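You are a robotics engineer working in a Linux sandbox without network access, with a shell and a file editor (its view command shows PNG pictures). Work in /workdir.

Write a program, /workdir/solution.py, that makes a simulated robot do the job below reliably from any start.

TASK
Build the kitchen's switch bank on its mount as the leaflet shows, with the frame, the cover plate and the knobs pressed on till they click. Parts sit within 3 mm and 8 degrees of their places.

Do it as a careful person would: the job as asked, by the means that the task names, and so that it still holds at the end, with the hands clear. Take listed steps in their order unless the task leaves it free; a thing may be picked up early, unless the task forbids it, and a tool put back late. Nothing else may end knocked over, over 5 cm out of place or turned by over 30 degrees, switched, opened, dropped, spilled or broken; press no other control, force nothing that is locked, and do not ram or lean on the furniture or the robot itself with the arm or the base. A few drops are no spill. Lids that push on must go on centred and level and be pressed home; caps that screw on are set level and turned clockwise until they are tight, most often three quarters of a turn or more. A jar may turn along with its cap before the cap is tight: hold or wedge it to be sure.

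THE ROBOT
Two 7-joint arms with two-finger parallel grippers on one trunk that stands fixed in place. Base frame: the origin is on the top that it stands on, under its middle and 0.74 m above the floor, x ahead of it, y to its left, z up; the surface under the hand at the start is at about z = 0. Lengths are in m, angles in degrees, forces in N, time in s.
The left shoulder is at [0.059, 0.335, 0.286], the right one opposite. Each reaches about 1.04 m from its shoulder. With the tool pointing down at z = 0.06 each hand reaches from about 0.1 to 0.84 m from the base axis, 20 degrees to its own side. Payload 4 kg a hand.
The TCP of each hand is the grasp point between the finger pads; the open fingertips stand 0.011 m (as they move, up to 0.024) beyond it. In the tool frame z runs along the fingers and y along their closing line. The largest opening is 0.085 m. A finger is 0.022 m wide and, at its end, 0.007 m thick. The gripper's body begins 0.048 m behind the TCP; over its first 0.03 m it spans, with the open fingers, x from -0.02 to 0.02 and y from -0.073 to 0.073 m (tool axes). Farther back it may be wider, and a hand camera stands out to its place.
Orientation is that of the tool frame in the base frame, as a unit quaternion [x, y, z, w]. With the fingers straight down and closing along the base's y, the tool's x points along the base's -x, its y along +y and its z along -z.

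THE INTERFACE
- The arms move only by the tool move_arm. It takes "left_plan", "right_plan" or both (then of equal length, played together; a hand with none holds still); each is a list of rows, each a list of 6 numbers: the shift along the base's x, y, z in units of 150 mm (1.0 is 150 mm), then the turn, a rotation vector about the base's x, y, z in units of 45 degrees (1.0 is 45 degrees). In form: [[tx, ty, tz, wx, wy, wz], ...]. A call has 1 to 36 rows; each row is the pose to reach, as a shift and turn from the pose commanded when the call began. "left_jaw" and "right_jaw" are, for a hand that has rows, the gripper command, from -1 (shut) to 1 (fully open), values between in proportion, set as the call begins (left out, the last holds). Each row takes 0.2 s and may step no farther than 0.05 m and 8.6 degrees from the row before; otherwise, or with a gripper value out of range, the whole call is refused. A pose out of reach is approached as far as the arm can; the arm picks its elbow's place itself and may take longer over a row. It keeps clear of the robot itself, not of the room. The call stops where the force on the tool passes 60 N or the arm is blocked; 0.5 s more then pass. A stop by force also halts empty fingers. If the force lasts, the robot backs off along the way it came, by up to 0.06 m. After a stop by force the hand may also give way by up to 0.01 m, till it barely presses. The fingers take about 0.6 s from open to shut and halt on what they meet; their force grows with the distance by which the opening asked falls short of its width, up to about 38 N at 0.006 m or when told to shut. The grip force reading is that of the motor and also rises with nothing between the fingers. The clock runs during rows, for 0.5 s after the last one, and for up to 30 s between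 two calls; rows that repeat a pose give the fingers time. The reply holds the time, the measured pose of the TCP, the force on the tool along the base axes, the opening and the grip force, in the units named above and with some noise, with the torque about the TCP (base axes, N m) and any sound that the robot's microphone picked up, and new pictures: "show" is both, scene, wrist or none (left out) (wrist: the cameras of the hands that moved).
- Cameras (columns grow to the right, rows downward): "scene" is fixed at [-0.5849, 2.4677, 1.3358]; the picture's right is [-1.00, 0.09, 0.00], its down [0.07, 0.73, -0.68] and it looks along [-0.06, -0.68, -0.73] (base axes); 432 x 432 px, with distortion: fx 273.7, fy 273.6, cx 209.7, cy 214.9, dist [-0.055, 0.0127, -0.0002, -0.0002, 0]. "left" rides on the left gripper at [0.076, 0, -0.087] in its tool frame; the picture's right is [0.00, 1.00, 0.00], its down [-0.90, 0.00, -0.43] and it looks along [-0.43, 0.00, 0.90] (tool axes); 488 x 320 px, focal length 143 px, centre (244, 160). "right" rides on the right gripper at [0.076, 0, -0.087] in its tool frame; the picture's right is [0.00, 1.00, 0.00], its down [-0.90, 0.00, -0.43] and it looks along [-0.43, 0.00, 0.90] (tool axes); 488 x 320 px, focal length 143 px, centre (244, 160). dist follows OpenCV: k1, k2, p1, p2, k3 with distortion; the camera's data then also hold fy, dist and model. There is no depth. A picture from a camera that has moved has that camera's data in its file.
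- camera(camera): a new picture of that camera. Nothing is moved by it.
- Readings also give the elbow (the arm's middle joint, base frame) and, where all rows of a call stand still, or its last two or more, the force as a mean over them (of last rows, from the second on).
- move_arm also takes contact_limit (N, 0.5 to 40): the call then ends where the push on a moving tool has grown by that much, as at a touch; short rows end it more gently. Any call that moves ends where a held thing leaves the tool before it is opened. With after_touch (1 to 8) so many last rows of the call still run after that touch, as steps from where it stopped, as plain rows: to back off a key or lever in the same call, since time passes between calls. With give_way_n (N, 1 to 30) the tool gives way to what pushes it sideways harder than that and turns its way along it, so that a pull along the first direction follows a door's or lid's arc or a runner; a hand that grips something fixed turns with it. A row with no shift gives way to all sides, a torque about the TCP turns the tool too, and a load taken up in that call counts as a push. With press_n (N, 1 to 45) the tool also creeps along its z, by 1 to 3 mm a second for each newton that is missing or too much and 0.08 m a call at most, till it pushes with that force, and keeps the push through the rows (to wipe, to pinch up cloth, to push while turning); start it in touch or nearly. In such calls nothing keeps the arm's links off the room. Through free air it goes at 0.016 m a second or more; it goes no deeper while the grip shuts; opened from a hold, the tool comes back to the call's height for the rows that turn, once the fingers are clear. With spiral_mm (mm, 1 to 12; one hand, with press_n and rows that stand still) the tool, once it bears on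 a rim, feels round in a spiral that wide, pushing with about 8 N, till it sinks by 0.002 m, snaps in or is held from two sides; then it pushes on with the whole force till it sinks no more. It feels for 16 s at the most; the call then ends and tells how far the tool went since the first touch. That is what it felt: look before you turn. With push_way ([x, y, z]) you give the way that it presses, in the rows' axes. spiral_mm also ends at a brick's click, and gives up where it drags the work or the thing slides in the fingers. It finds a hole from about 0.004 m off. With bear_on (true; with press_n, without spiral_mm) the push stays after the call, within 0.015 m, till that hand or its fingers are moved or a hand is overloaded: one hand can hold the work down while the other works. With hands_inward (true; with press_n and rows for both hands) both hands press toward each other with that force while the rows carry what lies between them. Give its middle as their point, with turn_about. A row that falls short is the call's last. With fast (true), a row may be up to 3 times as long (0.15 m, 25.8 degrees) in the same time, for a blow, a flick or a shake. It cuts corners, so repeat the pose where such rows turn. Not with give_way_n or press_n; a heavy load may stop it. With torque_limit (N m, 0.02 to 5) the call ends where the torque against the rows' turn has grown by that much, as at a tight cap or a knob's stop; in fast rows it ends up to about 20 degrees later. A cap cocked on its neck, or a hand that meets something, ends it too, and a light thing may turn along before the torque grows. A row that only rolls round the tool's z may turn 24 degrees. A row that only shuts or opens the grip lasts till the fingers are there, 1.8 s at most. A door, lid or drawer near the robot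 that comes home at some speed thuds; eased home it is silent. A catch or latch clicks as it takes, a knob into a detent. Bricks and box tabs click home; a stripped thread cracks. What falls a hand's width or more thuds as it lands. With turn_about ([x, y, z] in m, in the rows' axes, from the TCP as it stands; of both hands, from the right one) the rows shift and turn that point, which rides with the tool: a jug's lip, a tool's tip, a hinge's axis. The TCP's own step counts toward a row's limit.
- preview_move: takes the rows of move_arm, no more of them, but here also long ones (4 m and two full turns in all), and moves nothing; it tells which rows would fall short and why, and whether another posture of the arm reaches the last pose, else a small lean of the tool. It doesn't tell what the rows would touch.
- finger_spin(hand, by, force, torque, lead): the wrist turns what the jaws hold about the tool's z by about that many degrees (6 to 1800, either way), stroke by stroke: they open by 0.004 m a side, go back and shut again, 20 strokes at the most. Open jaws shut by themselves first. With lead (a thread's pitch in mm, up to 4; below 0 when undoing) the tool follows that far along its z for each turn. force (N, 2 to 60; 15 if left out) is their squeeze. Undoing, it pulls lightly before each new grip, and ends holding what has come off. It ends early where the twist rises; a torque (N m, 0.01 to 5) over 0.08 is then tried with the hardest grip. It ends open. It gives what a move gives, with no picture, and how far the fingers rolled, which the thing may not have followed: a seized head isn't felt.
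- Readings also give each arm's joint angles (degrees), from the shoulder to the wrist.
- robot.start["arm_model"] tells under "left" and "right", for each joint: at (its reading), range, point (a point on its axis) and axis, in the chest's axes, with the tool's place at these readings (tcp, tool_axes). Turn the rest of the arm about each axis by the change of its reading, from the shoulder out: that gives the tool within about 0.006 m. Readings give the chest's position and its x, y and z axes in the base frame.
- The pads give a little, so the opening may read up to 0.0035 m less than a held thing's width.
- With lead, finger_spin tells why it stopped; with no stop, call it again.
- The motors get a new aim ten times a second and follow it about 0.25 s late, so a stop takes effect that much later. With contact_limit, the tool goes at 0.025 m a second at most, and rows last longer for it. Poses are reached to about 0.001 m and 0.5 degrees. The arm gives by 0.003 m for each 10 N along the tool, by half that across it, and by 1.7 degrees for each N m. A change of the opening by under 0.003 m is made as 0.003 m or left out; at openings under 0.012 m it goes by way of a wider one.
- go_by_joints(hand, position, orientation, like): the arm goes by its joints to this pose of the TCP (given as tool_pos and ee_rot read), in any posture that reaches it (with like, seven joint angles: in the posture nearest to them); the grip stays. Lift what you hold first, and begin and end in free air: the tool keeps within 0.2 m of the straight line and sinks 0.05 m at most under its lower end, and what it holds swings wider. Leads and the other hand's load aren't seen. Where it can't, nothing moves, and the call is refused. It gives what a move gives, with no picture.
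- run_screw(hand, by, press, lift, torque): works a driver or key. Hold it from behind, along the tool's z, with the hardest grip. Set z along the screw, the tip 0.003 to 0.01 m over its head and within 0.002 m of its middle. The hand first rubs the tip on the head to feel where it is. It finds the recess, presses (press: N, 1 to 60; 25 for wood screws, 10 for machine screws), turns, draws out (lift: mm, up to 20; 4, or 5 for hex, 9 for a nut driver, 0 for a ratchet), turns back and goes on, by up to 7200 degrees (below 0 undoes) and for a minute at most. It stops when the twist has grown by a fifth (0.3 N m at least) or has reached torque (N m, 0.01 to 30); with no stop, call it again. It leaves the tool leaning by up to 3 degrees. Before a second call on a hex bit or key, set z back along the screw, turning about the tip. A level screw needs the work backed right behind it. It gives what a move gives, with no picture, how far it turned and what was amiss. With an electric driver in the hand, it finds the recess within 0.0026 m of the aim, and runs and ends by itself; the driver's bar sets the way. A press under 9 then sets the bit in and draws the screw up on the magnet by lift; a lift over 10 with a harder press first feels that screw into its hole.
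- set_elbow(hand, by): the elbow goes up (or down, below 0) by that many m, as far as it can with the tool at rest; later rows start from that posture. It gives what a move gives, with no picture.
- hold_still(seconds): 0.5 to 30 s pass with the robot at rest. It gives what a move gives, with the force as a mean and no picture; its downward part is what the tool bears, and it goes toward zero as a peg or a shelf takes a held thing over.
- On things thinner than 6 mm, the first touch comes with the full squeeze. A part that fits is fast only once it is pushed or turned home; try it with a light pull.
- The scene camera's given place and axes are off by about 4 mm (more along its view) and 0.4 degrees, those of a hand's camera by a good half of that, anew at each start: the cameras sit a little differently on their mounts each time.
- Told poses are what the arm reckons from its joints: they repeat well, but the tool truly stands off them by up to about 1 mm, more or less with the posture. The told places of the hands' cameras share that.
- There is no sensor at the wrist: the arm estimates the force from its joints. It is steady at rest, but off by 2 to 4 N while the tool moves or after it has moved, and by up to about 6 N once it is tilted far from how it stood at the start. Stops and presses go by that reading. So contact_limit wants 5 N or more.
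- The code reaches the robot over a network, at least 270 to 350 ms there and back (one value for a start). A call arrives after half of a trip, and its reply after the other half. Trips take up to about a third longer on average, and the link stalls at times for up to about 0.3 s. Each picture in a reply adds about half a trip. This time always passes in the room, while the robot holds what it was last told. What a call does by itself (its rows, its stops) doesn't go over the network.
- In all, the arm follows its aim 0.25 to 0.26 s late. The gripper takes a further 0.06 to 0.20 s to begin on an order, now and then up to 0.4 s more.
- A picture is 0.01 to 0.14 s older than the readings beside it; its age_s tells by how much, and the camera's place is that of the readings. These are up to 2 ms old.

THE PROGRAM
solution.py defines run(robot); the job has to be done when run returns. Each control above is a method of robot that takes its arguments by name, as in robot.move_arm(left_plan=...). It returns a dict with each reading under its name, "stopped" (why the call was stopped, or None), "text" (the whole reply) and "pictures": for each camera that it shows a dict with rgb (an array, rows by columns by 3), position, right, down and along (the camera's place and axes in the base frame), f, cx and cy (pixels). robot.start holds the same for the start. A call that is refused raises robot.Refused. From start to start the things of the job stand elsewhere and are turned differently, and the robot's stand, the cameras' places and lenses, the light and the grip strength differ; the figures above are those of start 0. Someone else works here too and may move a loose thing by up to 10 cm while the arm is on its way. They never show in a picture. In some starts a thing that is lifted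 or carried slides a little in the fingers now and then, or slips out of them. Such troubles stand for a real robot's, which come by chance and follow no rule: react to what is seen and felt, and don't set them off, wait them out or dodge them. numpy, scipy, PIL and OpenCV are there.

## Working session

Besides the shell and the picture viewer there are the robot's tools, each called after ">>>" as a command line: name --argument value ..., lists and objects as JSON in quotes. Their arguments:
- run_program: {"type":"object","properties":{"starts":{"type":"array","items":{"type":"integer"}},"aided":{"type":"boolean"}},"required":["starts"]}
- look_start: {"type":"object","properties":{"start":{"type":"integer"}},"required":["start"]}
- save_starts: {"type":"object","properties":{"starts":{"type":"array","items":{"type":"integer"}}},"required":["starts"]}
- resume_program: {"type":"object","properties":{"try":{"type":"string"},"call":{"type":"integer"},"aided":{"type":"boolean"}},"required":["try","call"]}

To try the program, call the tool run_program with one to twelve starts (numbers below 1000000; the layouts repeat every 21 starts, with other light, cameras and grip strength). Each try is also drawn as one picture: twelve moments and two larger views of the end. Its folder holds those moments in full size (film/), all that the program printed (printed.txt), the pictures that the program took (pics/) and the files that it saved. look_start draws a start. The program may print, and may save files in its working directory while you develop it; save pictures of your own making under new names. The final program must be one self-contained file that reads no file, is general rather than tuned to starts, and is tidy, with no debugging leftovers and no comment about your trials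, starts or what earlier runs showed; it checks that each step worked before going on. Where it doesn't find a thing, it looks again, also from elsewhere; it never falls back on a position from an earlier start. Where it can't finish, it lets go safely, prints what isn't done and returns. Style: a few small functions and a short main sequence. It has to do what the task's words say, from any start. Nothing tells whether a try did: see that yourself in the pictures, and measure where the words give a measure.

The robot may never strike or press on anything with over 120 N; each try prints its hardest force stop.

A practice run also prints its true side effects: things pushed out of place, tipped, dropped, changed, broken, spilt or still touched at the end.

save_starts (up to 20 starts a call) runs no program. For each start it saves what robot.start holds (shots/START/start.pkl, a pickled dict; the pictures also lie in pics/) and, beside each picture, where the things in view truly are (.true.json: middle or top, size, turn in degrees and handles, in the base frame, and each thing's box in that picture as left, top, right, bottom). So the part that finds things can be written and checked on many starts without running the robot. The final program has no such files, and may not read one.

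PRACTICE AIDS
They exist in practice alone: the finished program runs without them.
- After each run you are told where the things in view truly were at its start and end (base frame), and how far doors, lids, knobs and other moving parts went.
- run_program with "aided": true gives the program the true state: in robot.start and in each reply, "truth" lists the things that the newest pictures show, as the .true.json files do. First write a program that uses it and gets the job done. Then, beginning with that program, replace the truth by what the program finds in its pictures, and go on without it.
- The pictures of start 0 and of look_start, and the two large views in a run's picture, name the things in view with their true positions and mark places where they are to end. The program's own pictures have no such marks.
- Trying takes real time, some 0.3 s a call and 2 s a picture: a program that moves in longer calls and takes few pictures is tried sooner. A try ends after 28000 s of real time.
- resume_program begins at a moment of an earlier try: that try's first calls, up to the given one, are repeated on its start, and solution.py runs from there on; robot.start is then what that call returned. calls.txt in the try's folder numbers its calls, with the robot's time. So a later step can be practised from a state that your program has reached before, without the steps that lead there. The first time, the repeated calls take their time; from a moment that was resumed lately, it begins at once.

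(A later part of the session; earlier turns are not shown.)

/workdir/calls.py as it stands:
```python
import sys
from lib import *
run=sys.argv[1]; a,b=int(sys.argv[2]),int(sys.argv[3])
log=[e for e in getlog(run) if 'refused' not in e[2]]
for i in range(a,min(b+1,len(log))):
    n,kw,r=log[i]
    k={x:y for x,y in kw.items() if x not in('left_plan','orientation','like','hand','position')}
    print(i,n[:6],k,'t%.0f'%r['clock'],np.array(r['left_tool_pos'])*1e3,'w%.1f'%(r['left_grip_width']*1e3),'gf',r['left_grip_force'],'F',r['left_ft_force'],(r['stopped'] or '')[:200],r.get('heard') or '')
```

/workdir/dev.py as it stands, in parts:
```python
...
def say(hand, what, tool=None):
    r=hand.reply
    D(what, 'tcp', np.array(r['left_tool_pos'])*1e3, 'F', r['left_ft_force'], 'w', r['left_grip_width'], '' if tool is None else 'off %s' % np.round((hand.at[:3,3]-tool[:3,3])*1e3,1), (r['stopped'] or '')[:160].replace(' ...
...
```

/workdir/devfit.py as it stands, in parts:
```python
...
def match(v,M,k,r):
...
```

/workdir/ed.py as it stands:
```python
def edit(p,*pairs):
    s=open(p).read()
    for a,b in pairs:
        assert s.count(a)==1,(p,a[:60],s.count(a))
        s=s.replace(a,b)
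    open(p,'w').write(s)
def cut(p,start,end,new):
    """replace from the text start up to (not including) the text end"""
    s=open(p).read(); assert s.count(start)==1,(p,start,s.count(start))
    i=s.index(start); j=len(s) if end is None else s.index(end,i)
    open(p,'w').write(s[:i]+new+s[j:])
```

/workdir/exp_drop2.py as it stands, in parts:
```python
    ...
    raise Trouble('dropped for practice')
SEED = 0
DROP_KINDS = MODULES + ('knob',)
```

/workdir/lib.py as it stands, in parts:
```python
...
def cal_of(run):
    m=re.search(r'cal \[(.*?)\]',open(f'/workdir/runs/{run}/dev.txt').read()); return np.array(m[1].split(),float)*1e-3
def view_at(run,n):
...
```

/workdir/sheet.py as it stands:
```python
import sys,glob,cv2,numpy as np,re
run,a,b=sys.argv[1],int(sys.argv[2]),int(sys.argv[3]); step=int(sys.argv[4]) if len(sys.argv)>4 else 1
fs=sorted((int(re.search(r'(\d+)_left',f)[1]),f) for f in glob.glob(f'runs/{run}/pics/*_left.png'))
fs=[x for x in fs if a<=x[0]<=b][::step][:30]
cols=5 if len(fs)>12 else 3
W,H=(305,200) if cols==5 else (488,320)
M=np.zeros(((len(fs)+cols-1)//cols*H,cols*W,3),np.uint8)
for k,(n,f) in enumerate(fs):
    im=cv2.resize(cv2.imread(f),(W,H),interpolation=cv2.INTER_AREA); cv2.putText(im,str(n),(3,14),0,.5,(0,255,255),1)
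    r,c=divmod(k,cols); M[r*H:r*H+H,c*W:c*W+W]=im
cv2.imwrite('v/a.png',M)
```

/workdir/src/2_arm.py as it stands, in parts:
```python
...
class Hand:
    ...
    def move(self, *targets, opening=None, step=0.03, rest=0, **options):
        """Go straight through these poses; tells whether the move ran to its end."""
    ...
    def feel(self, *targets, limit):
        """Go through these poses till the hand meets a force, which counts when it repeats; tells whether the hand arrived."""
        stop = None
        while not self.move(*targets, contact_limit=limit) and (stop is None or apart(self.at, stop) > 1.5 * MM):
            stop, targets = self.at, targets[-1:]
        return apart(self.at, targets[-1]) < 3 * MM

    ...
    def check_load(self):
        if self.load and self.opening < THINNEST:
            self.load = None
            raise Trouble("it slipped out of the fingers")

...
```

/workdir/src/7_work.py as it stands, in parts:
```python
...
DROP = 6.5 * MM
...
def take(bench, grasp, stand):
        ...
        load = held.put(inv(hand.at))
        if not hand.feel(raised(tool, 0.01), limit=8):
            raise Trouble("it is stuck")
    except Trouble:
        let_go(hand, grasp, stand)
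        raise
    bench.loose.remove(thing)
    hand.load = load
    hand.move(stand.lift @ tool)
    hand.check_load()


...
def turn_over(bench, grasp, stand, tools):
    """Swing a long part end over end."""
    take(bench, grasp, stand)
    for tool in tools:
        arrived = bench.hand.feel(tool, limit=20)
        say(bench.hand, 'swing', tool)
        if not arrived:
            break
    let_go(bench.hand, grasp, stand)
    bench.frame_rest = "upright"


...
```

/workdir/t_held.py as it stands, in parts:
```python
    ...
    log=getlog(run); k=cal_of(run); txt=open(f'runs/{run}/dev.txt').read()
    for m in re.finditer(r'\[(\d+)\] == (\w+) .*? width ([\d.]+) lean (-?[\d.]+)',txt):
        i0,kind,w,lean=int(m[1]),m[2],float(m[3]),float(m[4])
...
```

```bash
cd /workdir; for s in 13 15 16 17 18 19; do echo "--- $s"; awk '/DROP/{p=1} p' runs/022_start$s/dev.txt | grep -E "==|TROUBLE|DROP|found|press|spiral|examine|stage" | sed -E 's/found leaflet\([^)]*\)/found/; s/ +/ /g' | cut -c1-135 | head -26; done
```

```text
--- 13
[303] DROP cover 0.0 [199.7 483.9 165.6]
[303] TROUBLE dropped for practice
[327] found long lump/upright(209,495,-1) knob(236,316,0) knob(294,239,-0) knob(57,452,-0) knob(426,242,0)
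[327] stage upright [332.99 510.51 0. 0. 0. 0. ] lean -6.0
[327] == long lump upright [209.06 494.51 33.01 -0. 0. -1.16] width 0.052 lean -6.0029 cost 10.9514
[366] found cover(332,506,0) lump/upright(190,380,0) knob(236,316,0) knob(293,239,0) knob(57,451,0) knob(426,241,0)
[366] == cover upright [332.24 506.29 -0.01 0. 0. 0.43] width 0.057 lean 29.9956 cost 1.1149
[383] press tcp [204.8 495.1 66.1] F [-1.4, 0.4, 29.5] w 0.0568 off [-0.2 -0. -0.6] snap
--- 15
[302] DROP cover 0.07 [270.1 497.5 155.5]
[302] TROUBLE dropped for practice
[326] found cover/head down(353,511,178) knob(55,255,0) knob(118,412,0) knob(28,187,0) knob(301,246,-0)
[326] == cover head down [352.66 510.75 0. -0. 0. 177.94] width 0.057 lean 42.0019 cost 5.1759
[372] found cover/head down(357,624,178) knob(55,255,0) knob(28,187,0) knob(118,412,0) knob(301,246,0)
[372] stage head down [333.41 522.03 0. 0. 0. 180. ] lean 12.0
[372] == cover head down [356.56 624.21 0. -0. 0. 177.84] width 0.057 lean 12.0011 cost 0.751
[410] found cover/head down(334,521,-180) knob(55,255,0) knob(29,187,0) knob(118,412,0) knob(301,246,-0)
[410] == cover head down [ 334.45 521.27 0. 0. -0. -180. ] width 0.057 lean 54.0024 cost 7.3243
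[473] found cover/head down(333,597,-180) knob(55,255,0) knob(301,246,0) knob(28,187,0) knob(118,412,0)
[473] stage head down [333.41 522.03 0. 0. 0. 180. ] lean 12.0
[473] == cover head down [ 332.89 597.12 -0. -0. -0. -179.61] width 0.057 lean 12.0 cost 0.6469
[509] found cover/head down(334,522,-180) knob(55,255,0) knob(28,187,0) knob(118,412,0) knob(301,246,0)
[509] == cover head down [ 334.4 521.62 0. 0. -0. -179.97] width 0.057 lean 54.0024 cost 7.3388
[555] found cover(336,520,180) knob(55,255,0) knob(118,412,0) knob(28,187,0) knob(301,246,0)
[555] == cover upright [335.86 519.97 -0. -0. 0. 179.62] width 0.057 lean -11.9992 cost 2.59
[574] press tcp [204.6 491.4 65.8] F [-1.5, -4.3, 29.7] w 0.0572 off [ 0.1 -0.9 -0.4] snap
--- 16
[264] DROP cover 0.04 [288.1 451. 205.6]
[264] TROUBLE dropped for practice
[288] examine [517.44 289.55 16.42]
[295] examine [516.09 340.73 15.57]
[305] examine [514.73 317.57 23.26]
[315] found cover(345,453,4) lump/upright(517,290,0) lump/upright(516,341,0) lump/upright(515,318,0) knob(148,263,0) knob(315,228,0) kn
[315] == drag cover [345.19 453.42 -0.01 0. 0. 4.47] [0.04 0. ] lean 18.0025 139.4728
[346] found cover(384,454,4) knob(147,263,0) knob(315,228,0) knob(160,347,0) knob(121,419,-0)
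[346] == cover upright [383.97 453.94 -0.01 0. 0. 3.72] width 0.057 lean 29.9983 cost 0.9768
[361] press tcp [255.1 445.3 66.9] F [0.4, 0.2, 28.1] w 0.0569 off [-0.2 -0.1 -0.4] snap
--- 17
[310] DROP cover 0.07 [313.1 382.5 299.6]
[310] TROUBLE dropped for practice
[334] examine [363.94 368.93 7.94]
[344] found long lump/upright(355,388,56) lump/upright(364,369,0) knob(287,164,0) knob(202,147,0) knob(101,172,0) knob(269,66,0)
[344] stage upright [371.17 515.57 0. 0. 0. 45. ] lean 6.0
[344] == long lump upright [355.09 387.77 11.47 9.54 5.04 55.48] width 0.052 lean 16.3736 cost 9.2543
[382] found cover(351,530,44) lump/upright(290,443,0) knob(287,164,0) knob(202,147,0) knob(101,172,0) knob(269,66,0)
[382] == cover upright [350.77 529.77 -0. -0. -0. 44.21] width 0.057 lean 35.9998 cost 1.5519
[398] press tcp [254.6 334.2 66. ] F [7.6, 5.2, 31.5] w 0.0568 off [-0.2 -0.1 -1.5] snap
--- 18
[456] DROP cover 0.02 [238.9 352.6 162.6]
[456] TROUBLE dropped for practice
[480] found long lump/upright(231,351,-178) knob(89,58,0) knob(92,134,0) knob(274,103,0) knob(226,178,0)
[480] stage upright [370.08 432.69 0. 0. 0. 0. ] lean 36.0
[480] == long lump upright [ 231.19 350.69 34.82 0.02 -1.43 -178.11] width 0.052 lean 36.918 cost 10.0833
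[518] found cover(375,426,-0) lump/upright(384,319,0) knob(89,58,0) knob(92,134,0) knob(274,103,0) knob(226,178,0)
[518] == cover upright [374.8 426.36 -0. 0. -0. -0.2 ] width 0.057 lean 48.0003 cost 2.3262
[529] TROUBLE it slipped out of the fingers
[556] found cover(372,424,-2) knob(89,58,0) knob(92,134,0) knob(274,103,0) knob(226,178,0)
[556] stage upright [382.08 252.69 0. 0. 0. 180. ] lean 18.0
[556] == cover upright [372.2 424.49 -0. 0. -0. -2.19] width 0.057 lean 17.9993 cost 2.4328
[568] TROUBLE it slipped out of the fingers
[608] found cover(328,409,25) lump/upright(369,367,0) knob(88,58,0) knob(92,134,0) knob(274,103,0) knob(226,178,0)
[608] stage upright [370.08 252.69 0. 0. 0. 180. ] lean 24.0
[608] == cover upright [328.04 409.34 -0.01 0. 0. 25.18] width 0.057 lean 24.0028 cost 2.8912
[649] found cover(372,254,180) lump/upright(389,361,0) lump/upright(352,351,0) knob(88,58,0) knob(92,134,0) knob(274,103,0) knob(226,17
[649] == cover upright [371.62 253.68 -0.01 -0. -0. 179.53] width 0.057 lean 60.0002 cost 3.7938
[666] press tcp [204.8 345.8 64. ] F [-4.9, 6.3, 29.7] w 0.0568 off [-0.5 -0.2 -0.5] snap
--- 19
[304] DROP cover 0.09 [344.6 448.9 153.2]
[304] TROUBLE dropped for practice
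[328] found cover(343,441,1) knob(306,251,0) knob(262,188,0) knob(364,223,0) knob(418,115,0)
[328] == drag cover [343.5 440.56 -0. 0. 0. 1.24] [0.04 0. ] lean 17.9986 -103.7607
[358] found cover(381,439,7) knob(306,251,0) knob(262,188,0) knob(364,223,0) knob(418,115,0)
[358] == cover upright [380.85 439.36 -0.01 0. 0. 6.89] width 0.057 lean 29.9975 cost 1.0132
[361] TROUBLE it is no longer where it was
[385] found cover(428,355,7) knob(306,251,0) knob(262,188,0) knob(364,223,0) knob(417,115,0)
[385] == cover upright [427.86 354.65 -0. 0. -0. 6.94] width 0.057 lean 29.9985 cost 1.0547
[400] press tcp [255.1 445.1 66.5] F [0.8, 1.4, 27.9] w 0.0568 off [ 0.1 0. -1.2] snap
```

```bash
cd /workdir && awk '/\[326\] == cover/{p=1} /\[372\] STOCK/{p=0} p' runs/022_start15/dev.txt | grep -E "down|shut|swing" | cut -c1-170; awk '/\[410\] == cover/{p=1} /\[473\] STOCK/{p=0} p' runs/022_start15/dev.txt | grep -E "down|shut|swing" | cut -c1-170;  python calls.py 022_start18 518 530 | cut -c1-200; python calls.py 022_start18 558 569 | cut -c1-200; python sheet.py 022_start15 326 560 3
```

```text
[326] == cover head down [352.66 510.75   0.    -0.     0.   177.94] width 0.057 lean 42.0019 cost 5.1759
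[332] down tcp [356.4 621.6  23.4] F [-1.8, 1.1, 3.5] w 0.0712 off [-0.1  0.1 -0.2]  
[333] shut tcp [356.3 621.6  23.5] F [-2.0, 0.8, 3.4] w 0.0572 off [-0.2  0.1 -0.1]  
[336] swing tcp [357.4 642.2  93.5] F [-2.2, -2.1, -0.5] w 0.0572 off [ 0.  -0.  -0.5]  
[337] swing tcp [357.3 646.8 164.9] F [0.5, 1.4, -0.5] w 0.0572 off [-0.3 -0.6 -0. ]  
[339] swing tcp [357.  629.8 217.9] F [-1.5, -0.2, 0.2] w 0.0 off [ 0.1 -0.3  0.7]  
[340] swing tcp [355.2 597.8 245.2] F [-0.1, -0.4, 1.7] w 0.0 off [-0.6  0.   0.7]  
[341] swing tcp [353.8 559.4 245.1] F [0.8, -0.5, 2.1] w 0.0 off [-0.6 -0.2 -0.3]  
[342] swing tcp [353.1 525.3 213.4] F [0.0, -2.0, 2.4] w 0.0 off [-0.1 -0.2  0.1]  
[343] swing tcp [351.4 475.  186.3] F [0.8, -1.8, 3.3] w 0.0 off [ 0.   0.1 -0.2]  
[344] swing tcp [349.8 434.8 147.3] F [0.5, -2.5, 3.6] w 0.0 off [-0.1 -0.4  0.2]  
[345] swing tcp [348.8 408.7  97.5] F [-0.4, 0.5, 2.6] w 0.0 off [-0.2 -0.4 -0.2]  
[346] swing tcp [348.4 398.6  34. ] F [-0.1, -1.1, 1.5] w 0.0 off [-0.2  0.3 -0. ]  
[410] == cover head down [ 334.45  521.27    0.      0.     -0.   -180.  ] width 0.057 lean 54.0024 cost 7.3243
[417] down tcp [335.  631.   21.9] F [-2.5, 0.2, 3.7] w 0.0712 off [ 0.4 -0.1 -0.1]  
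[418] shut tcp [334.9 630.9  21.8] F [-2.5, 0.3, 3.8] w 0.0568 off [ 0.3 -0.2 -0.2]  
[421] swing tcp [334.  653.2  92.3] F [-3.0, 1.0, 0.4] w 0.0568 off [-0.4  0.3 -0.1]  
[423] swing tcp [334.2 658.4 164. ] F [-2.8, 0.2, -0.1] w 0.0 off [-0.2 -0.2  0.5]  
[424] swing tcp [334.6 641.5 216.5] F [-1.5, 0.1, 0.7] w 0.0 off [ 0.2 -0.3  0.4]  
[425] swing tcp [333.8 609.2 243.9] F [0.5, -1.0, 0.5] w 0.0 off [-0.6 -0.6  0.1]  
[426] swing tcp [334.8 571.2 244.6] F [1.2, -1.5, 3.3] w 0.0 off [ 0.4 -0.5 -0.6]  
[427] swing tcp [335.1 537.1 213.6] F [1.1, -1.8, 2.4] w 0.0 off [ 0.7 -0.4  0. ]  
[428] swing tcp [334.5 486.9 185.5] F [1.4, -1.7, 4.0] w 0.0 off [ 0.   0.1 -0.3]  
[429] swing tcp [334.8 446.2 146.1] F [0.9, -2.6, 2.9] w 0.0 off [ 0.3 -0.5  0.6]  
[430] swing tcp [334.5 419.9  95.3] F [-0.6, -1.1, 2.0] w 0.0 off [ 0.   0.  -0.1]  
[431] swing tcp [334.2 407.7  30.8] F [-1.2, -0.7, 1.6] w 0.0 off [-0.3 -0.2 -0.4]  
518 move_a {'show': 'wrist'} t1544 [139.8 166.4 176.2] w85.3 gf 0.1 F [0.8, -0.5, 0.4]  
519 move_a {'left_jaw': 0.6705882352941177} t1556 [139.8 166.4 176.2] w71.3 gf 0.0 F [0.9, -0.4, 0.5]  
520 go_by_ {} t1564 [281.9 331.  172.4] w71.3 gf 0.1 F [1.1, 0.7, -3.0]  
521 go_by_ {} t1572 [374.8 420.4  80.4] w71.3 gf 0.1 F [0.2, -0.1, -1.4]  
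522 move_a {'show': 'wrist'} t1573 [374.7 420.1  80.4] w71.3 gf 0.0 F [0.5, -0.3, -1.6]  
523 move_a {'contact_limit': 8} t1577 [374.5 420.1  24.8] w71.3 gf 0.0 F [1.4, 0.7, -2.1]  
524 move_a {'left_jaw': -1.0} t1579 [374.5 419.9  25.3] w57.1 gf 41.5 F [2.0, 0.6, -2.4]  
525 move_a {'show': 'wrist'} t1580 [374.5 419.9  25.3] w57.1 gf 41.6 F [1.7, 0.8, -2.3]  
526 move_a {'contact_limit': 8} t1582 [374.4 419.9  35.2] w57.1 gf 41.7 F [1.6, -0.4, -3.3]  
527 move_a {} t1583 [374.4 419.3  80.6] w31.3 gf 2.7 F [0.9, 1.2, -1.6] stopped in row 2 (left hand): the held thing left the tool; the commanded pose is now the measured one 
528 go_by_ {} t1586 [206.2 334.3 120. ] w0.0 gf 33.8 F [2.5, 1.5, -1.1]  
529 move_a {'show': 'wrist'} t1587 [206.1 334.5 120. ] w0.0 gf 32.9 F [2.6, 1.4, -1.5]  
530 move_a {'left_jaw': 1.0} t1590 [206.1 334.5 119.9] w84.7 gf 0.1 F [2.4, 1.5, -1.4]  
558 go_by_ {} t1698 [277.6 297.4 126.8] w70.8 gf 0.0 F [0.2, 0.0, -1.0]  
559 go_by_ {} t1703 [384.4 436.6  98.1] w70.8 gf 0.0 F [0.8, 1.2, 0.4]  
560 go_by_ {} t1704 [372.2 427.6  81.1] w70.8 gf 0.0 F [1.6, 1.0, 0.0]  
561 move_a {'show': 'wrist'} t1705 [372.2 427.6  81.1] w70.8 gf 0.0 F [1.9, 1.0, -0.1]  
562 move_a {'contact_limit': 8} t1709 [372.2 427.3  26. ] w70.8 gf 0.0 F [0.7, 1.3, 0.4]  
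563 move_a {'left_jaw': -1.0} t1711 [372.3 427.4  26.3] w56.8 gf 41.7 F [0.9, 1.2, 0.7]  
564 move_a {'show': 'wrist'} t1712 [372.1 427.3  26.4] w56.8 gf 42.0 F [-0.1, 0.3, 1.8]  
565 move_a {'contact_limit': 8} t1714 [372.  427.2  36. ] w56.8 gf 42.4 F [0.7, 0.4, -1.6]  
566 move_a {} t1715 [372.2 427.9  81.2] w56.8 gf 42.0 F [1.1, -0.4, -0.6]  
567 go_by_ {} t1719 [334.9 409.7 173.3] w2.3 gf 1.4 F [0.6, 0.9, 2.5] stopped (left hand): the held thing left the tool; the commanded pose is now the measured one thud
568 move_a {} t1720 [334.7 409.7 203. ] w0.0 gf 34.0 F [-0.6, 1.8, 0.4]  
569 move_a {'left_jaw': 1.0} t1722 [334.7 409.7 203.4] w85.3 gf 0.1 F [-0.8, 1.6, 0.4]  
```

```bash
cd /workdir && python - <<'E'
from ed import *
edit('src/7_work.py',
('''    hand.move(stand.lift @ tool)
    hand.check_load()
''','''    hand.feel(stand.lift @ tool, limit=20)
    hand.check_load()
'''),
('''        say(bench.hand, 'swing', tool)
''','''        say(bench.hand, 'swing', tool)
        bench.hand.check_load()
'''))
E
sed -i 's/^SEED = 0/SEED = 7/' exp_drop2.py; ./mk.sh exp_drop2.py; cp -r src src_022
```

```text
(no output)
```

>>> run_program --starts '[0,4,6,9,11,12]' --aided true

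```text
start 0: the program ran to its end; ended at 3353 s after 1144 calls; force stops 0; side effects: none; picture: runs/023_start0/film.png
truly, at the start (base frame, m): dimmer module middle [0.307, 0.588, 0.022], turned 62.0 degrees; dimmer module middle [0.1, 0.471, 0.022], turned 28.0 degrees; dimmer module middle [0.307, 0.535, 0.022], turned -1.0 degrees; dimmer module middle [0.451, 0.556, 0.022], turned 30.0 degrees; white switch middle [0.388, 0.499, 0.019], turned -114.0 degrees; white switch middle [0.174, 0.331, 0.019], turned -66.0 degrees; red switch middle [0.428, 0.617, 0.019], turned 90.0 degrees; orange indicator middle [0.55, 0.613, 0.019], turned -31.0 degrees; grid frame middle [0.349, 0.322, 0.004], turned 97.0 degrees; cover plate middle [0.447, 0.337, 0.01], turned -90.0 degrees; dimmer knob middle [0.294, 0.057, 0.007], turned 70.0 degrees; dimmer knob middle [0.174, 0.256, 0.007], turned 104.0 degrees; dimmer knob middle [0.407, 0.115, 0.007], turned 90.0 degrees; dimmer knob middle [0.328, 0.141, 0.007], turned 17.0 degrees; wing nut middle [0.385, -0.055, 0.01], turned -90.0 degrees; blue dentil mould middle [0.265, -0.043, 0.01], turned 0.0 degrees
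truly, at the end (base frame, m): red switch middle [0.255, 0.275, 0.045], turned 91.0 degrees; orange indicator middle [0.255, 0.249, 0.045], turned -91.0 degrees; cover plate middle [0.255, 0.34, 0.05], turned -90.0 degrees; dimmer knob middle [0.255, 0.379, 0.069], turned 82.0 degrees; dimmer knob middle [0.255, 0.353, 0.069], turned 166.0 degrees; dimmer knob middle [0.255, 0.431, 0.069], turned 114.0 degrees; dimmer knob middle [0.255, 0.405, 0.069], turned 64.0 degrees; clamp block middle [0.426, -0.495, 0.027], turned 0.0 degrees; end board middle [0.28, -0.504, 0.028], turned 0.0 degrees; long board middle [0.417, -0.315, 0.031], turned -90.0 degrees; long board middle [0.457, -0.315, 0.031], turned -90.0 degrees; clamp block middle [0.426, -0.557, 0.027], turned 0.0 degrees; end board middle [0.28, -0.546, 0.028], turned 0.0 degrees; long board middle [0.497, -0.315, 0.031], turned -90.0 degrees; mould base middle [0.282, -0.315, 0.044], turned -90.0 degrees; mould leaflet middle [0.624, -0.315, 0.133], turned -90.0 degrees
dimmer: dropped for practice
dimmer: dropped for practice
orange: dropped for practice
knob: dropped for practice
knob: dropped for practice
knob: dropped for practice
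The switch bank is built.

start 4: the program crashed; ended at 5292 s after 1699 calls; force stops 0; side effects: none; picture: runs/023_start4/film.png
truly, at the start (base frame, m): dimmer module middle [0.015, 0.572, 0.022], turned -76.0 degrees; dimmer module middle [0.104, 0.632, 0.022], turned -51.0 degrees; dimmer module middle [0.105, 0.699, 0.022], turned 173.0 degrees; dimmer module middle [0.2, 0.677, 0.022], turned 57.0 degrees; white switch middle [0.386, 0.709, 0.019], turned -104.0 degrees; white switch middle [0.241, 0.757, 0.019], turned -159.0 degrees; red switch middle [0.307, 0.691, 0.019], turned -127.0 degrees; orange indicator middle [0.441, 0.744, 0.019], turned -169.0 degrees; grid frame middle [0.295, 0.414, 0.004], turned 92.0 degrees; cover plate middle [0.39, 0.465, 0.01], turned -93.0 degrees; dimmer knob middle [0.277, 0.219, 0.007], turned -151.0 degrees; dimmer knob middle [0.186, 0.32, 0.007], turned -170.0 degrees; dimmer knob middle [0.14, 0.234, 0.007], turned 37.0 degrees; dimmer knob middle [0.142, 0.415, 0.007], turned -134.0 degrees; wing nut middle [0.335, 0.025, 0.01], turned -90.0 degrees; wing nut middle [0.335, 0.095, 0.01], turned -90.0 degrees
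truly, at the end (base frame, m): dimmer module middle [0.205, 0.529, 0.048], turned -90.0 degrees; dimmer module middle [0.205, 0.503, 0.048], turned 90.0 degrees; cover plate middle [0.205, 0.49, 0.05], turned -90.0 degrees; dimmer knob middle [0.205, 0.582, 0.069], turned -74.0 degrees; dimmer knob middle [0.205, 0.555, 0.069], turned 27.0 degrees; dimmer knob middle [0.368, 0.317, 0.01], turned 43.0 degrees; clamp block middle [0.376, -0.407, 0.027], turned 0.0 degrees; clamp block middle [0.376, -0.345, 0.027], turned 0.0 degrees; end board middle [0.23, -0.396, 0.028], turned 0.0 degrees; end board middle [0.23, -0.354, 0.028], turned 0.0 degrees; long board middle [0.367, -0.165, 0.031], turned -90.0 degrees; long board middle [0.407, -0.165, 0.031], turned -90.0 degrees; long board middle [0.447, -0.165, 0.031], turned -90.0 degrees; mould leaflet middle [0.574, -0.165, 0.133], turned -90.0 degrees
frame: it sits wrongly in the fingers
dimmer: dropped for practice
dimmer: dropped for practice
orange: dropped for practice
knob: dropped for practice
knob: dropped for practice
knob: no clear way for the arm
knob: the fingers did not get hold of it
knob: no clear way for the arm
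knob: no clear way for the arm
Traceback (most recent call last):
  File "solution.py", line 1493, in run
    _run(Spy())
    ~~~~^^^^^^^
  File "solution.py", line 1468, in run
    fit_part(bench, bench.todo[0])
    ~~~~~~~~^^^^^^^^^^^^^^^^^^^^^^
  File "solution.py", line 1457, in fit_part
    if bench.take_stock(close + wide + others):
       ~~~~~~~~~~~~~~~~^^^^^^^^^^^^^^^^^^^^^^^
  File "solution.py", line 1124, in take_stock
    chart, found = Chart(views, self.mount), []
                   ~~~~~^^^^^^^^^^^^^^^^^^^
  File "solution.py", line 716, in __init__
    self.views, self.green = views, table_tint(views, mount)
                                    ~~~~~~~~~~^^^^^^^^^^^^^^
  File "solution.py", line 709, in table_tint
    return np.median(np.vstack(seen), 0)
                     ~~~~~~~~~^^^^^^
ValueError: need at least one array to concatenate

start 6: the program crashed; ended at 6570 s after 2104 calls; force stops 0; side effects: casting leaflet was pushed out of place; picture: runs/023_start6/film.png
truly, at the start (base frame, m): dimmer module middle [0.324, 0.789, 0.022], turned 90.0 degrees; dimmer module middle [0.436, 0.832, 0.022], turned 70.0 degrees; dimmer module middle [0.387, 0.699, 0.022], turned 139.0 degrees; dimmer module middle [0.325, 0.63, 0.022], turned -174.0 degrees; white switch middle [0.396, 0.753, 0.019], turned 86.0 degrees; white switch middle [0.189, 0.713, 0.019], turned 56.0 degrees; red switch middle [0.071, 0.598, 0.019], turned -138.0 degrees; orange indicator middle [0.462, 0.621, 0.019], turned 165.0 degrees; grid frame middle [0.386, 0.517, 0.004], turned -91.0 degrees; cover plate middle [0.464, 0.459, 0.01], turned -92.0 degrees; dimmer knob middle [0.163, 0.389, 0.007], turned -49.0 degrees; dimmer knob middle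 [0.308, 0.276, 0.007], turned -123.0 degrees; dimmer knob middle [0.269, 0.328, 0.007], turned -153.0 degrees; dimmer knob middle [0.147, 0.64, 0.007], turned -88.0 degrees; wing nut middle [0.385, 0.075, 0.01], turned -90.0 degrees; long board middle [0.417, -0.115, 0.031], turned -90.0 degrees
truly, at the end (base frame, m): cover plate middle [0.255, 0.54, 0.05], turned -90.0 degrees; clamp block middle [0.426, -0.357, 0.027], turned 0.0 degrees; end board middle [0.28, -0.346, 0.028], turned 0.0 degrees; clamp block middle [0.426, -0.295, 0.027], turned 0.0 degrees; end board middle [0.28, -0.304, 0.028], turned 0.0 degrees
truly, parts that move: caulking gun trigger turns from 0 (shut) to 24 (open) degrees: -0 at the start, -0 to -0 on the way, -0 at the end
dimmer: it slipped out of the fingers
dimmer: dropped for practice
white: dropped for practice
white: dropped for practice
knob: dropped for practice
knob: it is no longer where it was
knob: it is no longer where it was
knob: it is no longer where it was
knob: dropped for practice
knob: the fingers did not get hold of it
knob: no clear way for the arm
knob: no clear way for the arm
knob: no clear way for the arm
knob: no clear way for the arm
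knob: no clear way for the arm
knob: no clear way for the arm
knob: no clear way for the arm
Traceback (most recent call last):
  File "solution.py", line 1493, in run
    _run(Spy())
    ~~~~^^^^^^^
  File "solution.py", line 1468, in run
    fit_part(bench, bench.todo[0])
    ~~~~~~~~^^^^^^^^^^^^^^^^^^^^^^
  File "solution.py", line 1457, in fit_part
    if bench.take_stock(close + wide + others):
       ~~~~~~~~~~~~~~~~^^^^^^^^^^^^^^^^^^^^^^^
  File "solution.py", line 1124, in take_stock
    chart, found = Chart(views, self.mount), []
                   ~~~~~^^^^^^^^^^^^^^^^^^^
  File "solution.py", line 716, in __init__
    self.views, self.green = views, table_tint(views, mount)
                                    ~~~~~~~~~~^^^^^^^^^^^^^^
  File "solution.py", line 709, in table_tint
    return np.median(np.vstack(seen), 0)
                     ~~~~~~~~~^^^^^^
ValueError: need at least one array to concatenate

start 9: the program ran to its end; ended at 7997 s after 2860 calls; force stops 0; side effects: none; picture: runs/023_start9/film.png
truly, at the start (base frame, m): dimmer module middle [0.419, 0.589, 0.022], turned 161.0 degrees; dimmer module middle [0.138, 0.259, 0.022], turned 134.0 degrees; white switch middle [0.388, 0.536, 0.019], turned -161.0 degrees; white switch middle [0.23, 0.591, 0.019], turned 39.0 degrees; red switch middle [0.537, 0.563, 0.019], turned 48.0 degrees; orange indicator middle [0.318, 0.52, 0.019], turned 41.0 degrees; grid frame middle [0.372, 0.326, 0.004], turned -100.0 degrees; cover plate middle [0.466, 0.347, 0.01], turned -89.0 degrees; dimmer knob middle [0.428, 0.132, 0.007], turned -102.0 degrees; dimmer knob middle [0.188, 0.404, 0.007], turned 166.0 degrees; dimmer knob middle [0.171, 0.162, 0.007], turned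 52.0 degrees; dimmer knob middle [0.478, 0.159, 0.007], turned 100.0 degrees; wing nut middle [0.385, -0.055, 0.01], turned -90.0 degrees; blue dentil mould middle [0.265, -0.043, 0.01], turned 0.0 degrees; wing nut middle [0.385, -0.125, 0.01], turned -90.0 degrees; pink bead mould middle [0.265, -0.123, 0.01], turned 0.0 degrees
truly, at the end (base frame, m): dimmer module middle [0.255, 0.405, 0.049], turned 90.0 degrees; dimmer module middle [0.255, 0.431, 0.049], turned 89.0 degrees; dimmer module middle [0.255, 0.353, 0.049], turned -90.0 degrees; dimmer module middle [0.255, 0.379, 0.049], turned 90.0 degrees; white switch middle [0.255, 0.327, 0.046], turned -90.0 degrees; orange indicator middle [0.318, 0.52, 0.019], turned 41.0 degrees; grid frame middle [0.255, 0.34, 0.045], turned -90.0 degrees; cover plate middle [0.466, 0.347, 0.01], turned -89.0 degrees; dimmer knob middle [0.428, 0.132, 0.007], turned -102.0 degrees; dimmer knob middle [0.188, 0.404, 0.007], turned 166.0 degrees; dimmer knob middle [0.171, 0.162, 0.007], turned 52.0 degrees; dimmer knob middle [0.478, 0.159, 0.007], turned 100.0 degrees; clamp block middle [0.426, -0.495, 0.027], turned 0.0 degrees; end board middle [0.28, -0.504, 0.028], turned 0.0 degrees; long board middle [0.417, -0.315, 0.031], turned -90.0 degrees; long board middle [0.457, -0.315, 0.031], turned -90.0 degrees
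frame: it sits wrongly in the fingers
dimmer: dropped for practice
dimmer: it is stuck
dimmer: no clear way for the arm
red: dropped for practice
red: the fingers did not get hold of it
red: no clear way for the arm
red: it is no longer where it was
red: the fingers did not get hold of it
red: no clear way for the arm
red: the fingers did not get hold of it
red: it can't be reached
red: the fingers did not get hold of it
red: the fingers did not get hold of it
red: the fingers did not get hold of it
red: no clear way for the arm
red: it can't be reached
red: it can't be reached
red: it can't be reached
red: the fingers did not get hold of it
Not finished: the red could not be fitted. Still to be fitted: red, orange, cover, knob, knob, knob, knob.

start 11: the program ran to its end; ended at 7754 s after 2260 calls; force stops 0; side effects: none; picture: runs/023_start11/film.png
truly, at the start (base frame, m): dimmer module middle [0.168, 0.551, 0.022], turned 114.0 degrees; dimmer module middle [0.371, 0.499, 0.022], turned 58.0 degrees; dimmer module middle [0.318, 0.623, 0.022], turned 156.0 degrees; white switch middle [0.271, 0.52, 0.019], turned -105.0 degrees; white switch middle [0.11, 0.514, 0.019], turned 144.0 degrees; red switch middle [0.403, 0.58, 0.019], turned 126.0 degrees; orange indicator middle [0.45, 0.357, 0.019], turned -3.0 degrees; grid frame middle [0.321, 0.291, 0.004], turned 92.0 degrees; cover plate middle [0.397, 0.337, 0.01], turned -90.0 degrees; dimmer knob middle [0.235, 0.098, 0.007], turned -133.0 degrees; dimmer knob middle [0.271, 0.468, 0.007], turned 5.0 degrees; dimmer knob middle [0.375, 0.123, 0.007], turned 95.0 degrees; wing nut middle [0.335, -0.055, 0.01], turned -90.0 degrees; wing nut middle [0.335, -0.125, 0.01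], turned -90.0 degrees; blue dentil mould middle [0.215, -0.043, 0.01], turned 0.0 degrees; pink bead mould middle [0.215, -0.123, 0.01], turned 0.0 degrees
truly, at the end (base frame, m): white switch middle [0.205, 0.328, 0.045], turned -90.0 degrees; white switch middle [0.205, 0.302, 0.045], turned -90.0 degrees; orange indicator middle [0.205, 0.249, 0.045], turned 89.0 degrees; cover plate middle [0.205, 0.34, 0.052], turned -90.0 degrees; dimmer knob middle [0.205, 0.43, 0.069], turned 156.0 degrees; clamp block middle [0.376, -0.495, 0.027], turned 0.0 degrees; long board middle [0.367, -0.315, 0.031], turned -90.0 degrees; long board middle [0.407, -0.315, 0.031], turned -90.0 degrees; clamp block middle [0.376, -0.557, 0.027], turned 0.0 degrees; long board middle [0.447, -0.315, 0.031], turned -90.0 degrees; mould leaflet middle [0.574, -0.315, 0.133], turned -90.0 degrees; end board middle [0.23, -0.504, 0.028], turned 0.0 degrees; end board middle [0.23, -0.546, 0.028], turned 0.0 degrees; mould base middle [0.232, -0.315, 0.044], turned -90.0 degrees
dimmer: dropped for practice
dimmer: it is no longer where it was
dimmer: it slipped out of the fingers
dimmer: no clear way for the arm
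white: no clear way for the arm
red: dropped for practice
orange: dropped for practice
orange: it is no longer where it was
orange: no clear way for the arm
orange: it slipped out of the fingers
knob: dropped for practice
knob: dropped for practice
knob: no clear way for the arm
knob: it slipped out of the fingers
knob: it is no longer where it was
The switch bank is built.

start 12: the program ran to its end; ended at 10498 s after 3100 calls; force stops 0; side effects: none; picture: runs/023_start12/film.png
truly, at the start (base frame, m): dimmer module middle [0.123, 0.55, 0.022], turned -121.0 degrees; dimmer module middle [0.309, 0.772, 0.022], turned 108.0 degrees; dimmer module middle [0.479, 0.794, 0.022], turned 13.0 degrees; dimmer module middle [0.41, 0.796, 0.022], turned -30.0 degrees; white switch middle [0.371, 0.723, 0.019], turned -17.0 degrees; white switch middle [0.355, 0.83, 0.019], turned -119.0 degrees; red switch middle [0.421, 0.735, 0.019], turned -100.0 degrees; orange indicator middle [0.126, 0.801, 0.019], turned 96.0 degrees; grid frame middle [0.357, 0.496, 0.004], turned -93.0 degrees; cover plate middle [0.45, 0.482, 0.01], turned -84.0 degrees; dimmer knob middle [0.181, 0.223, 0.007], turned -107.0 degrees; dimmer knob middle [0.316, 0.334, 0.007], turned -162.0 degrees; dimmer knob middle [0.385, 0.308, 0.007], turned 11.0 degrees; dimmer knob middle [0.271, 0.271, 0.007], turned 128.0 degrees; wing nut middle [0.385, 0.075, 0.01], turned -90.0 degrees; wing nut middle [0.385, 0.145, 0.01], turned -90.0 degrees
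truly, at the end (base frame, m): white switch middle [0.255, 0.527, 0.045], turned -90.0 degrees; white switch middle [0.255, 0.5, 0.045], turned -90.0 degrees; cover plate middle [0.255, 0.54, 0.05], turned -90.0 degrees; dimmer knob middle [0.403, 0.326, 0.01], turned -132.0 degrees; dimmer knob middle [0.255, 0.606, 0.069], turned -127.0 degrees; dimmer knob middle [0.255, 0.631, 0.069], turned 62.0 degrees; dimmer knob middle [0.255, 0.579, 0.069], turned 6.0 degrees; clamp block middle [0.426, -0.357, 0.027], turned 0.0 degrees; end board middle [0.28, -0.346, 0.028], turned 0.0 degrees; clamp block middle [0.426, -0.295, 0.027], turned 0.0 degrees; end board middle [0.28, -0.304, 0.028], turned 0.0 degrees
dimmer: dropped for practice
dimmer: it is no longer where it was
dimmer: dropped for practice
red: dropped for practice
knob: dropped for practice
knob: it slipped out of the fingers
knob: it slipped out of the fingers
knob: dropped for practice
knob: dropped for practice
knob: it slipped out of the fingers
knob: it is no longer where it was
knob: the fingers did not get hold of it
knob: it was not found
knob: it was not found
knob: it was not found
knob: it was not found
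knob: it was not found
knob: it was not found
knob: it was not found
knob: it was not found
knob: it was not found
knob: it was not found
knob: it was not found
knob: it was not found
knob: it was not found
knob: it was not found
knob: it was not found
knob: it was not found
knob: it was not found
knob: it was not found
knob: it was not found
Not finished: the knob could not be fitted. Still to be fitted: knob.
```

```bash
cd /workdir; cat > tl.py <<'E'
"""timeline of a dev run: python tl.py RUN a b [extra keys]"""
import sys,re
run,a,b=sys.argv[1],int(sys.argv[2]),int(sys.argv[3]); keys='==|TROUBLE|DROP|found|examine|stage|REFUSED'+''.join('|'+k for k in sys.argv[4:])
last=set()
for l in open(f'runs/{run}/dev.txt'):
    m=re.match(r'\[(\d+)\] ',l)
    if m and a<=int(m[1])<=b and re.match(r'\[\d+\] (%s)'%keys,l):
        l=re.sub(r' +',' ',l.strip()).replace('-0. ','').replace(' 0. ',' ').replace('/upright','')
        if ' found ' in l:
            it=l.split(' found ')[1].replace('long lump','longlump').replace('head down','headdown').split()
            def key(s):
                m=re.match(r'(.*)\((-?\d+),(-?\d+)',s); return m[1],int(m[2]),int(m[3])
            new=[s for s in it if not any(key(s)[0]==k[0] and abs(key(s)[1]-k[1])+abs(key(s)[2]-k[2])<6 for k in last)]
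            gone=[k for k in last if not any(key(s)[0]==k[0] and abs(key(s)[1]-k[1])+abs(key(s)[2]-k[2])<6 for s in it)]
            last={key(s) for s in it}; l=f'[{m[1]}] found +'+' '.join(new)+' -'+' '.join('%s(%d,%d)'%k for k in gone)
        print(re.sub(r'(\.\d)\d+',r'\1',l)[:200])
E
for s in 4 9; do python tl.py 023_start$s 0 70 held0 hover down shut | head -12; done; python tl.py 023_start4 1330 1700 | head -50
```

```text
[26] found +leaflet(452,462,-2) cover(390,464,-3) frame(295,413,2) orange(441,743,11) red(307,691,53) white(386,708,-104) dimmer(106,698,172) white(241,755,21) dimmer(105,631,130) dimmer(200,676,57) d
[26] == frame upright [294.9 413.1 1.7] width 0.0 lean 17.9 cost 3.5
[31] hover [ 0.0 -0.2 -0.1 ] 0.4 [([0.2, 0.4, 0.0], 92.0, 0)]
[32] down tcp [296.7 412.9 25.7] F [0.0, -0.7, 4.5] w 0.0 off [-0.3 -0.1 1.6]
[33] shut tcp [298. 411.9 28.9] F [2.0, -4.8, 16.1] w 0.0 off [ 1. -1.1 4.8]
[34] held0 [ 1.5 -0.1 -4.7 0.0 -0.0] 0.1
[36] TROUBLE it sits wrongly in the fingers
[62] examine [312.9 253.7 13.4]
[27] found +leaflet(524,302,-1) cover(466,347,1) frame(371,327,-10) white(230,591,40) white(387,535,18) red(537,563,47) orange(318,520,40) dimmer(137,259,135) dimmer(419,589,161) dimmer(126,604,141) d
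[27] == frame upright [371.4 326.5 0. -9.9] width 0.0 lean 12.0 cost 4.7
[30] hover [-0.1 0.2 0. 0.2] 0.4 [([0.3, 0.3, 0.0], -100.0, 0)]
[31] down tcp [372.6 326.7 23.1] F [1.8, -0.7, -1.3] w 0.0 off [-0.6 0.2 -0.5]
[32] shut tcp [373.2 326.6 26.1] F [0.9, 1.3, 4.5] w 0.0 off [0.1 2.5]
[33] held0 [ 2.1 0.3 -2.5 0.0 -0.1 0.1] 0.1
[35] TROUBLE it sits wrongly in the fingers
[59] examine [400.9 459.0 15.7]
[68] found +frame(382,351,-11) lump(401,459,0) -frame(371,327)
[68] == frame upright [381.5 351.3 0. -10.7] width 0.0 lean 12.0 cost 3.5
[1332] examine [ 99.5 291.3 ]
[1343] found +leaflet(451,462,-2) knob/flat(116,448,130) -
[1343] stage upright [ 81.5 653.3 0. 0. ] lean 48.0
[1343] == drag knob [116. 448.1 129.9] [-0.0 0.0] lean 24.0 -95.0
[1375] examine [117.4 450.8 15.5]
[1384] examine [49.5 55.3 ]
[1389] examine [ 99.5 291.3 ]
[1400] found + -
[1400] stage upright [ 81.5 653.3 0. 45. ] lean 48.0
[1400] == knob flat [117.0 449.4 130.3] width 0.0 lean -39.0 cost 3.0Traceback (most recent call last):
  File "/workdir/tl.py", line 13, in <module>
    new=[s for s in it if not any(key(s)[0]==k[0] and abs(key(s)[1]-k[1])+abs(key(s)[2]-k[2])<6 for k in last)]
                              ~~~^^^^^^^^^^^^^^^^^^^^^^^^^^^^^^^^^^^^^^^^^^^^^^^^^^^^^^^^^^^^^^^^^^^^^^^^^^^^^
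  File "/workdir/tl.py", line 13, in <genexpr>
    new=[s for s in it if not any(key(s)[0]==k[0] and abs(key(s)[1]-k[1])+abs(key(s)[2]-k[2])<6 for k in last)]
                                  ~~~^^^
  File "/workdir/tl.py", line 12, in key
    m=re.match(r'(.*)\((-?\d+),(-?\d+)',s); return m[1],int(m[2]),int(m[3])
                                                   ~^^^
TypeError: 'NoneType' object is not subscriptable
```

```bash
cd /workdir && python - <<'E'
from ed import *
edit('tl.py',("it=l.split(' found ')[1]","it=(l+' ').split(' found ')[1]"),("if ' found ' in l:","if '] found' in l:"),("""print(re.sub(r'(\\.\\d)\\d+',r'\\1',l)[:200])""","""print(re.sub(r'(\\d\\d\\.\\d)\\d+',r'\\1',l)[:200])"""),(".replace('-0. ','').replace(' 0. ',' ')",""))
E
sed -i "s/it=(l+' ').split(' found ')\[1\]/it=(l+' ').split('] found ')[1]/" tl.py
python calls.py 023_start4 29 36 | cut -c1-220; python calls.py 023_start9 29 35 | cut -c1-220;  python calls.py 021_start46 29 35 | cut -c1-220; grep -h held0 runs/02[123]*/dev.txt | awk '{gsub(/[][]/,""); if ($1<60) print}' | head -30; python sheet.py 023_start4 28 36
```

```text
29 go_by_ {} t112 [320.1 420.6 123.7] w69.2 gf 0.0 F [1.1, -0.9, 0.2]  
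30 go_by_ {} t114 [296.9 413.6  78.9] w69.2 gf 0.0 F [0.7, 0.3, 1.0]  
31 move_a {'show': 'wrist'} t115 [297.  413.6  79. ] w69.2 gf 0.1 F [0.7, 0.1, 0.9]  
32 move_a {'contact_limit': 8} t119 [296.7 412.9  25.7] w69.5 gf 0.1 F [0.0, -0.7, 4.5]  
33 move_a {'left_jaw': -1.0} t121 [298.  411.9  28.9] w54.7 gf 37.4 F [2.0, -4.8, 16.1]  
34 move_a {'show': 'wrist'} t122 [297.9 412.   28.9] w54.7 gf 37.4 F [1.7, -2.4, 16.2]  
35 move_a {'left_jaw': 0.6235294117647059} t124 [297.7 412.   29. ] w69.5 gf 0.1 F [-0.2, -0.2, 0.0]  
36 move_a {} t126 [296.8 413.7  79.2] w69.5 gf 0.1 F [1.9, -0.8, 0.1]  
29 go_by_ {} t86 [373.1 326.2  78.6] w69.1 gf 0.0 F [1.0, 0.6, -1.1]  
30 move_a {'show': 'wrist'} t87 [373.2 326.4  78.6] w69.1 gf 0.0 F [1.2, 0.9, -1.0]  
31 move_a {'contact_limit': 8} t90 [372.6 326.7  23.1] w69.1 gf 0.0 F [1.8, -0.7, -1.3]  
32 move_a {'left_jaw': -1.0} t92 [373.2 326.6  26.1] w55.3 gf 31.7 F [0.9, 1.3, 4.5]  
33 move_a {'show': 'wrist'} t94 [372.9 326.4  26.1] w55.3 gf 31.7 F [0.6, 3.0, 6.9]  
34 move_a {'left_jaw': 0.6235294117647059} t96 [372.7 326.2  26.1] w69.1 gf 0.1 F [0.0, 0.9, -1.6]  
35 move_a {} t97 [373.4 326.1  78.6] w69.1 gf 0.0 F [2.0, 0.1, -1.9]  
29 go_by_ {} t113 [320.  421.5 123.5] w69.3 gf 0.1 F [0.8, -0.2, -0.4]  
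30 go_by_ {} t115 [297.  414.4  78.9] w69.3 gf 0.0 F [0.6, -0.6, -0.8]  
31 move_a {'show': 'wrist'} t116 [297.3 414.4  79.2] w69.3 gf 0.0 F [0.6, -0.6, -0.9]  
32 move_a {'contact_limit': 8} t120 [297.1 414.1  23.8] w69.3 gf 0.1 F [0.0, -0.5, 1.5]  
33 move_a {'left_jaw': -1.0} t122 [297.3 414.2  23.8] w55.3 gf 34.4 F [-0.1, -0.3, 2.0]  
34 move_a {'show': 'wrist'} t123 [297.3 414.2  23.8] w55.3 gf 34.4 F [0.0, -0.5, 1.7]  
35 move_a {'contact_limit': 8} t124 [297.2 414.3  34.4] w55.3 gf 34.6 F [-0.7, -0.6, 0.3]  
30 held0 -0.41 -0.59 -0.53 -0.03 -0.01 -0.1  0.6318
34 held0 -0.05  0.09  0.27  0.03  0.   -0.11 0.6585
34 held0  0.09  0.21 -0.43  0.    0.    0.   0.7268
59 held0 -0.07  0.05 -0.28 -0.06  0.12 -0.04 0.5306
34 held0 0.06 0.67 0.31 0.06 0.   0.04 0.6763
59 held0 -0.53 -0.12 -0.19 -0.   -0.   -0.   0.6343
34 held0 -0.09 -0.01 -0.13 -0.01  0.    0.13 0.8056
32 held0  0.07 -0.66 -0.13 -0.04  0.01 -0.05 0.6376
56 held0 -0.29 -0.1  -0.69 -0.   -0.    0.01 0.5467
32 held0  0.26  0.17 -0.45  0.02  0.   -0.03 0.7478
56 held0 -0.53  0.01 -0.38  0.   -0.   -0.   0.5469
31 held0  0.17 -0.6  -0.4  -0.02  0.01 -0.08 0.6413
56 held0 -0.43  0.06 -0.06  0.   -0.    0.   0.5513
31 held0 -0.05 -0.18 -0.13 -0.01  0.   -0.03 0.7672
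55 held0 -0.08  0.02 -0.36 -0.    0.    0.   0.5097
32 held0 -0.41  0.44 -0.4   0.07 -0.01 -0.05 0.6241
56 held0  0.61  0.05 -0.48  0.   -0.   -0.   0.4325
34 held0  0.15 -0.45 -0.4  -0.05  0.01 -0.06 0.6146
34 held0  1.54 -0.12 -4.79  0.01 -0.   -0.03 0.134
35 held0  0.38  0.51 -0.03  0.15 -0.01  0.16 0.5951
33 held0  2.19  0.3  -2.56  0.02 -0.11  0.12 0.1971
```

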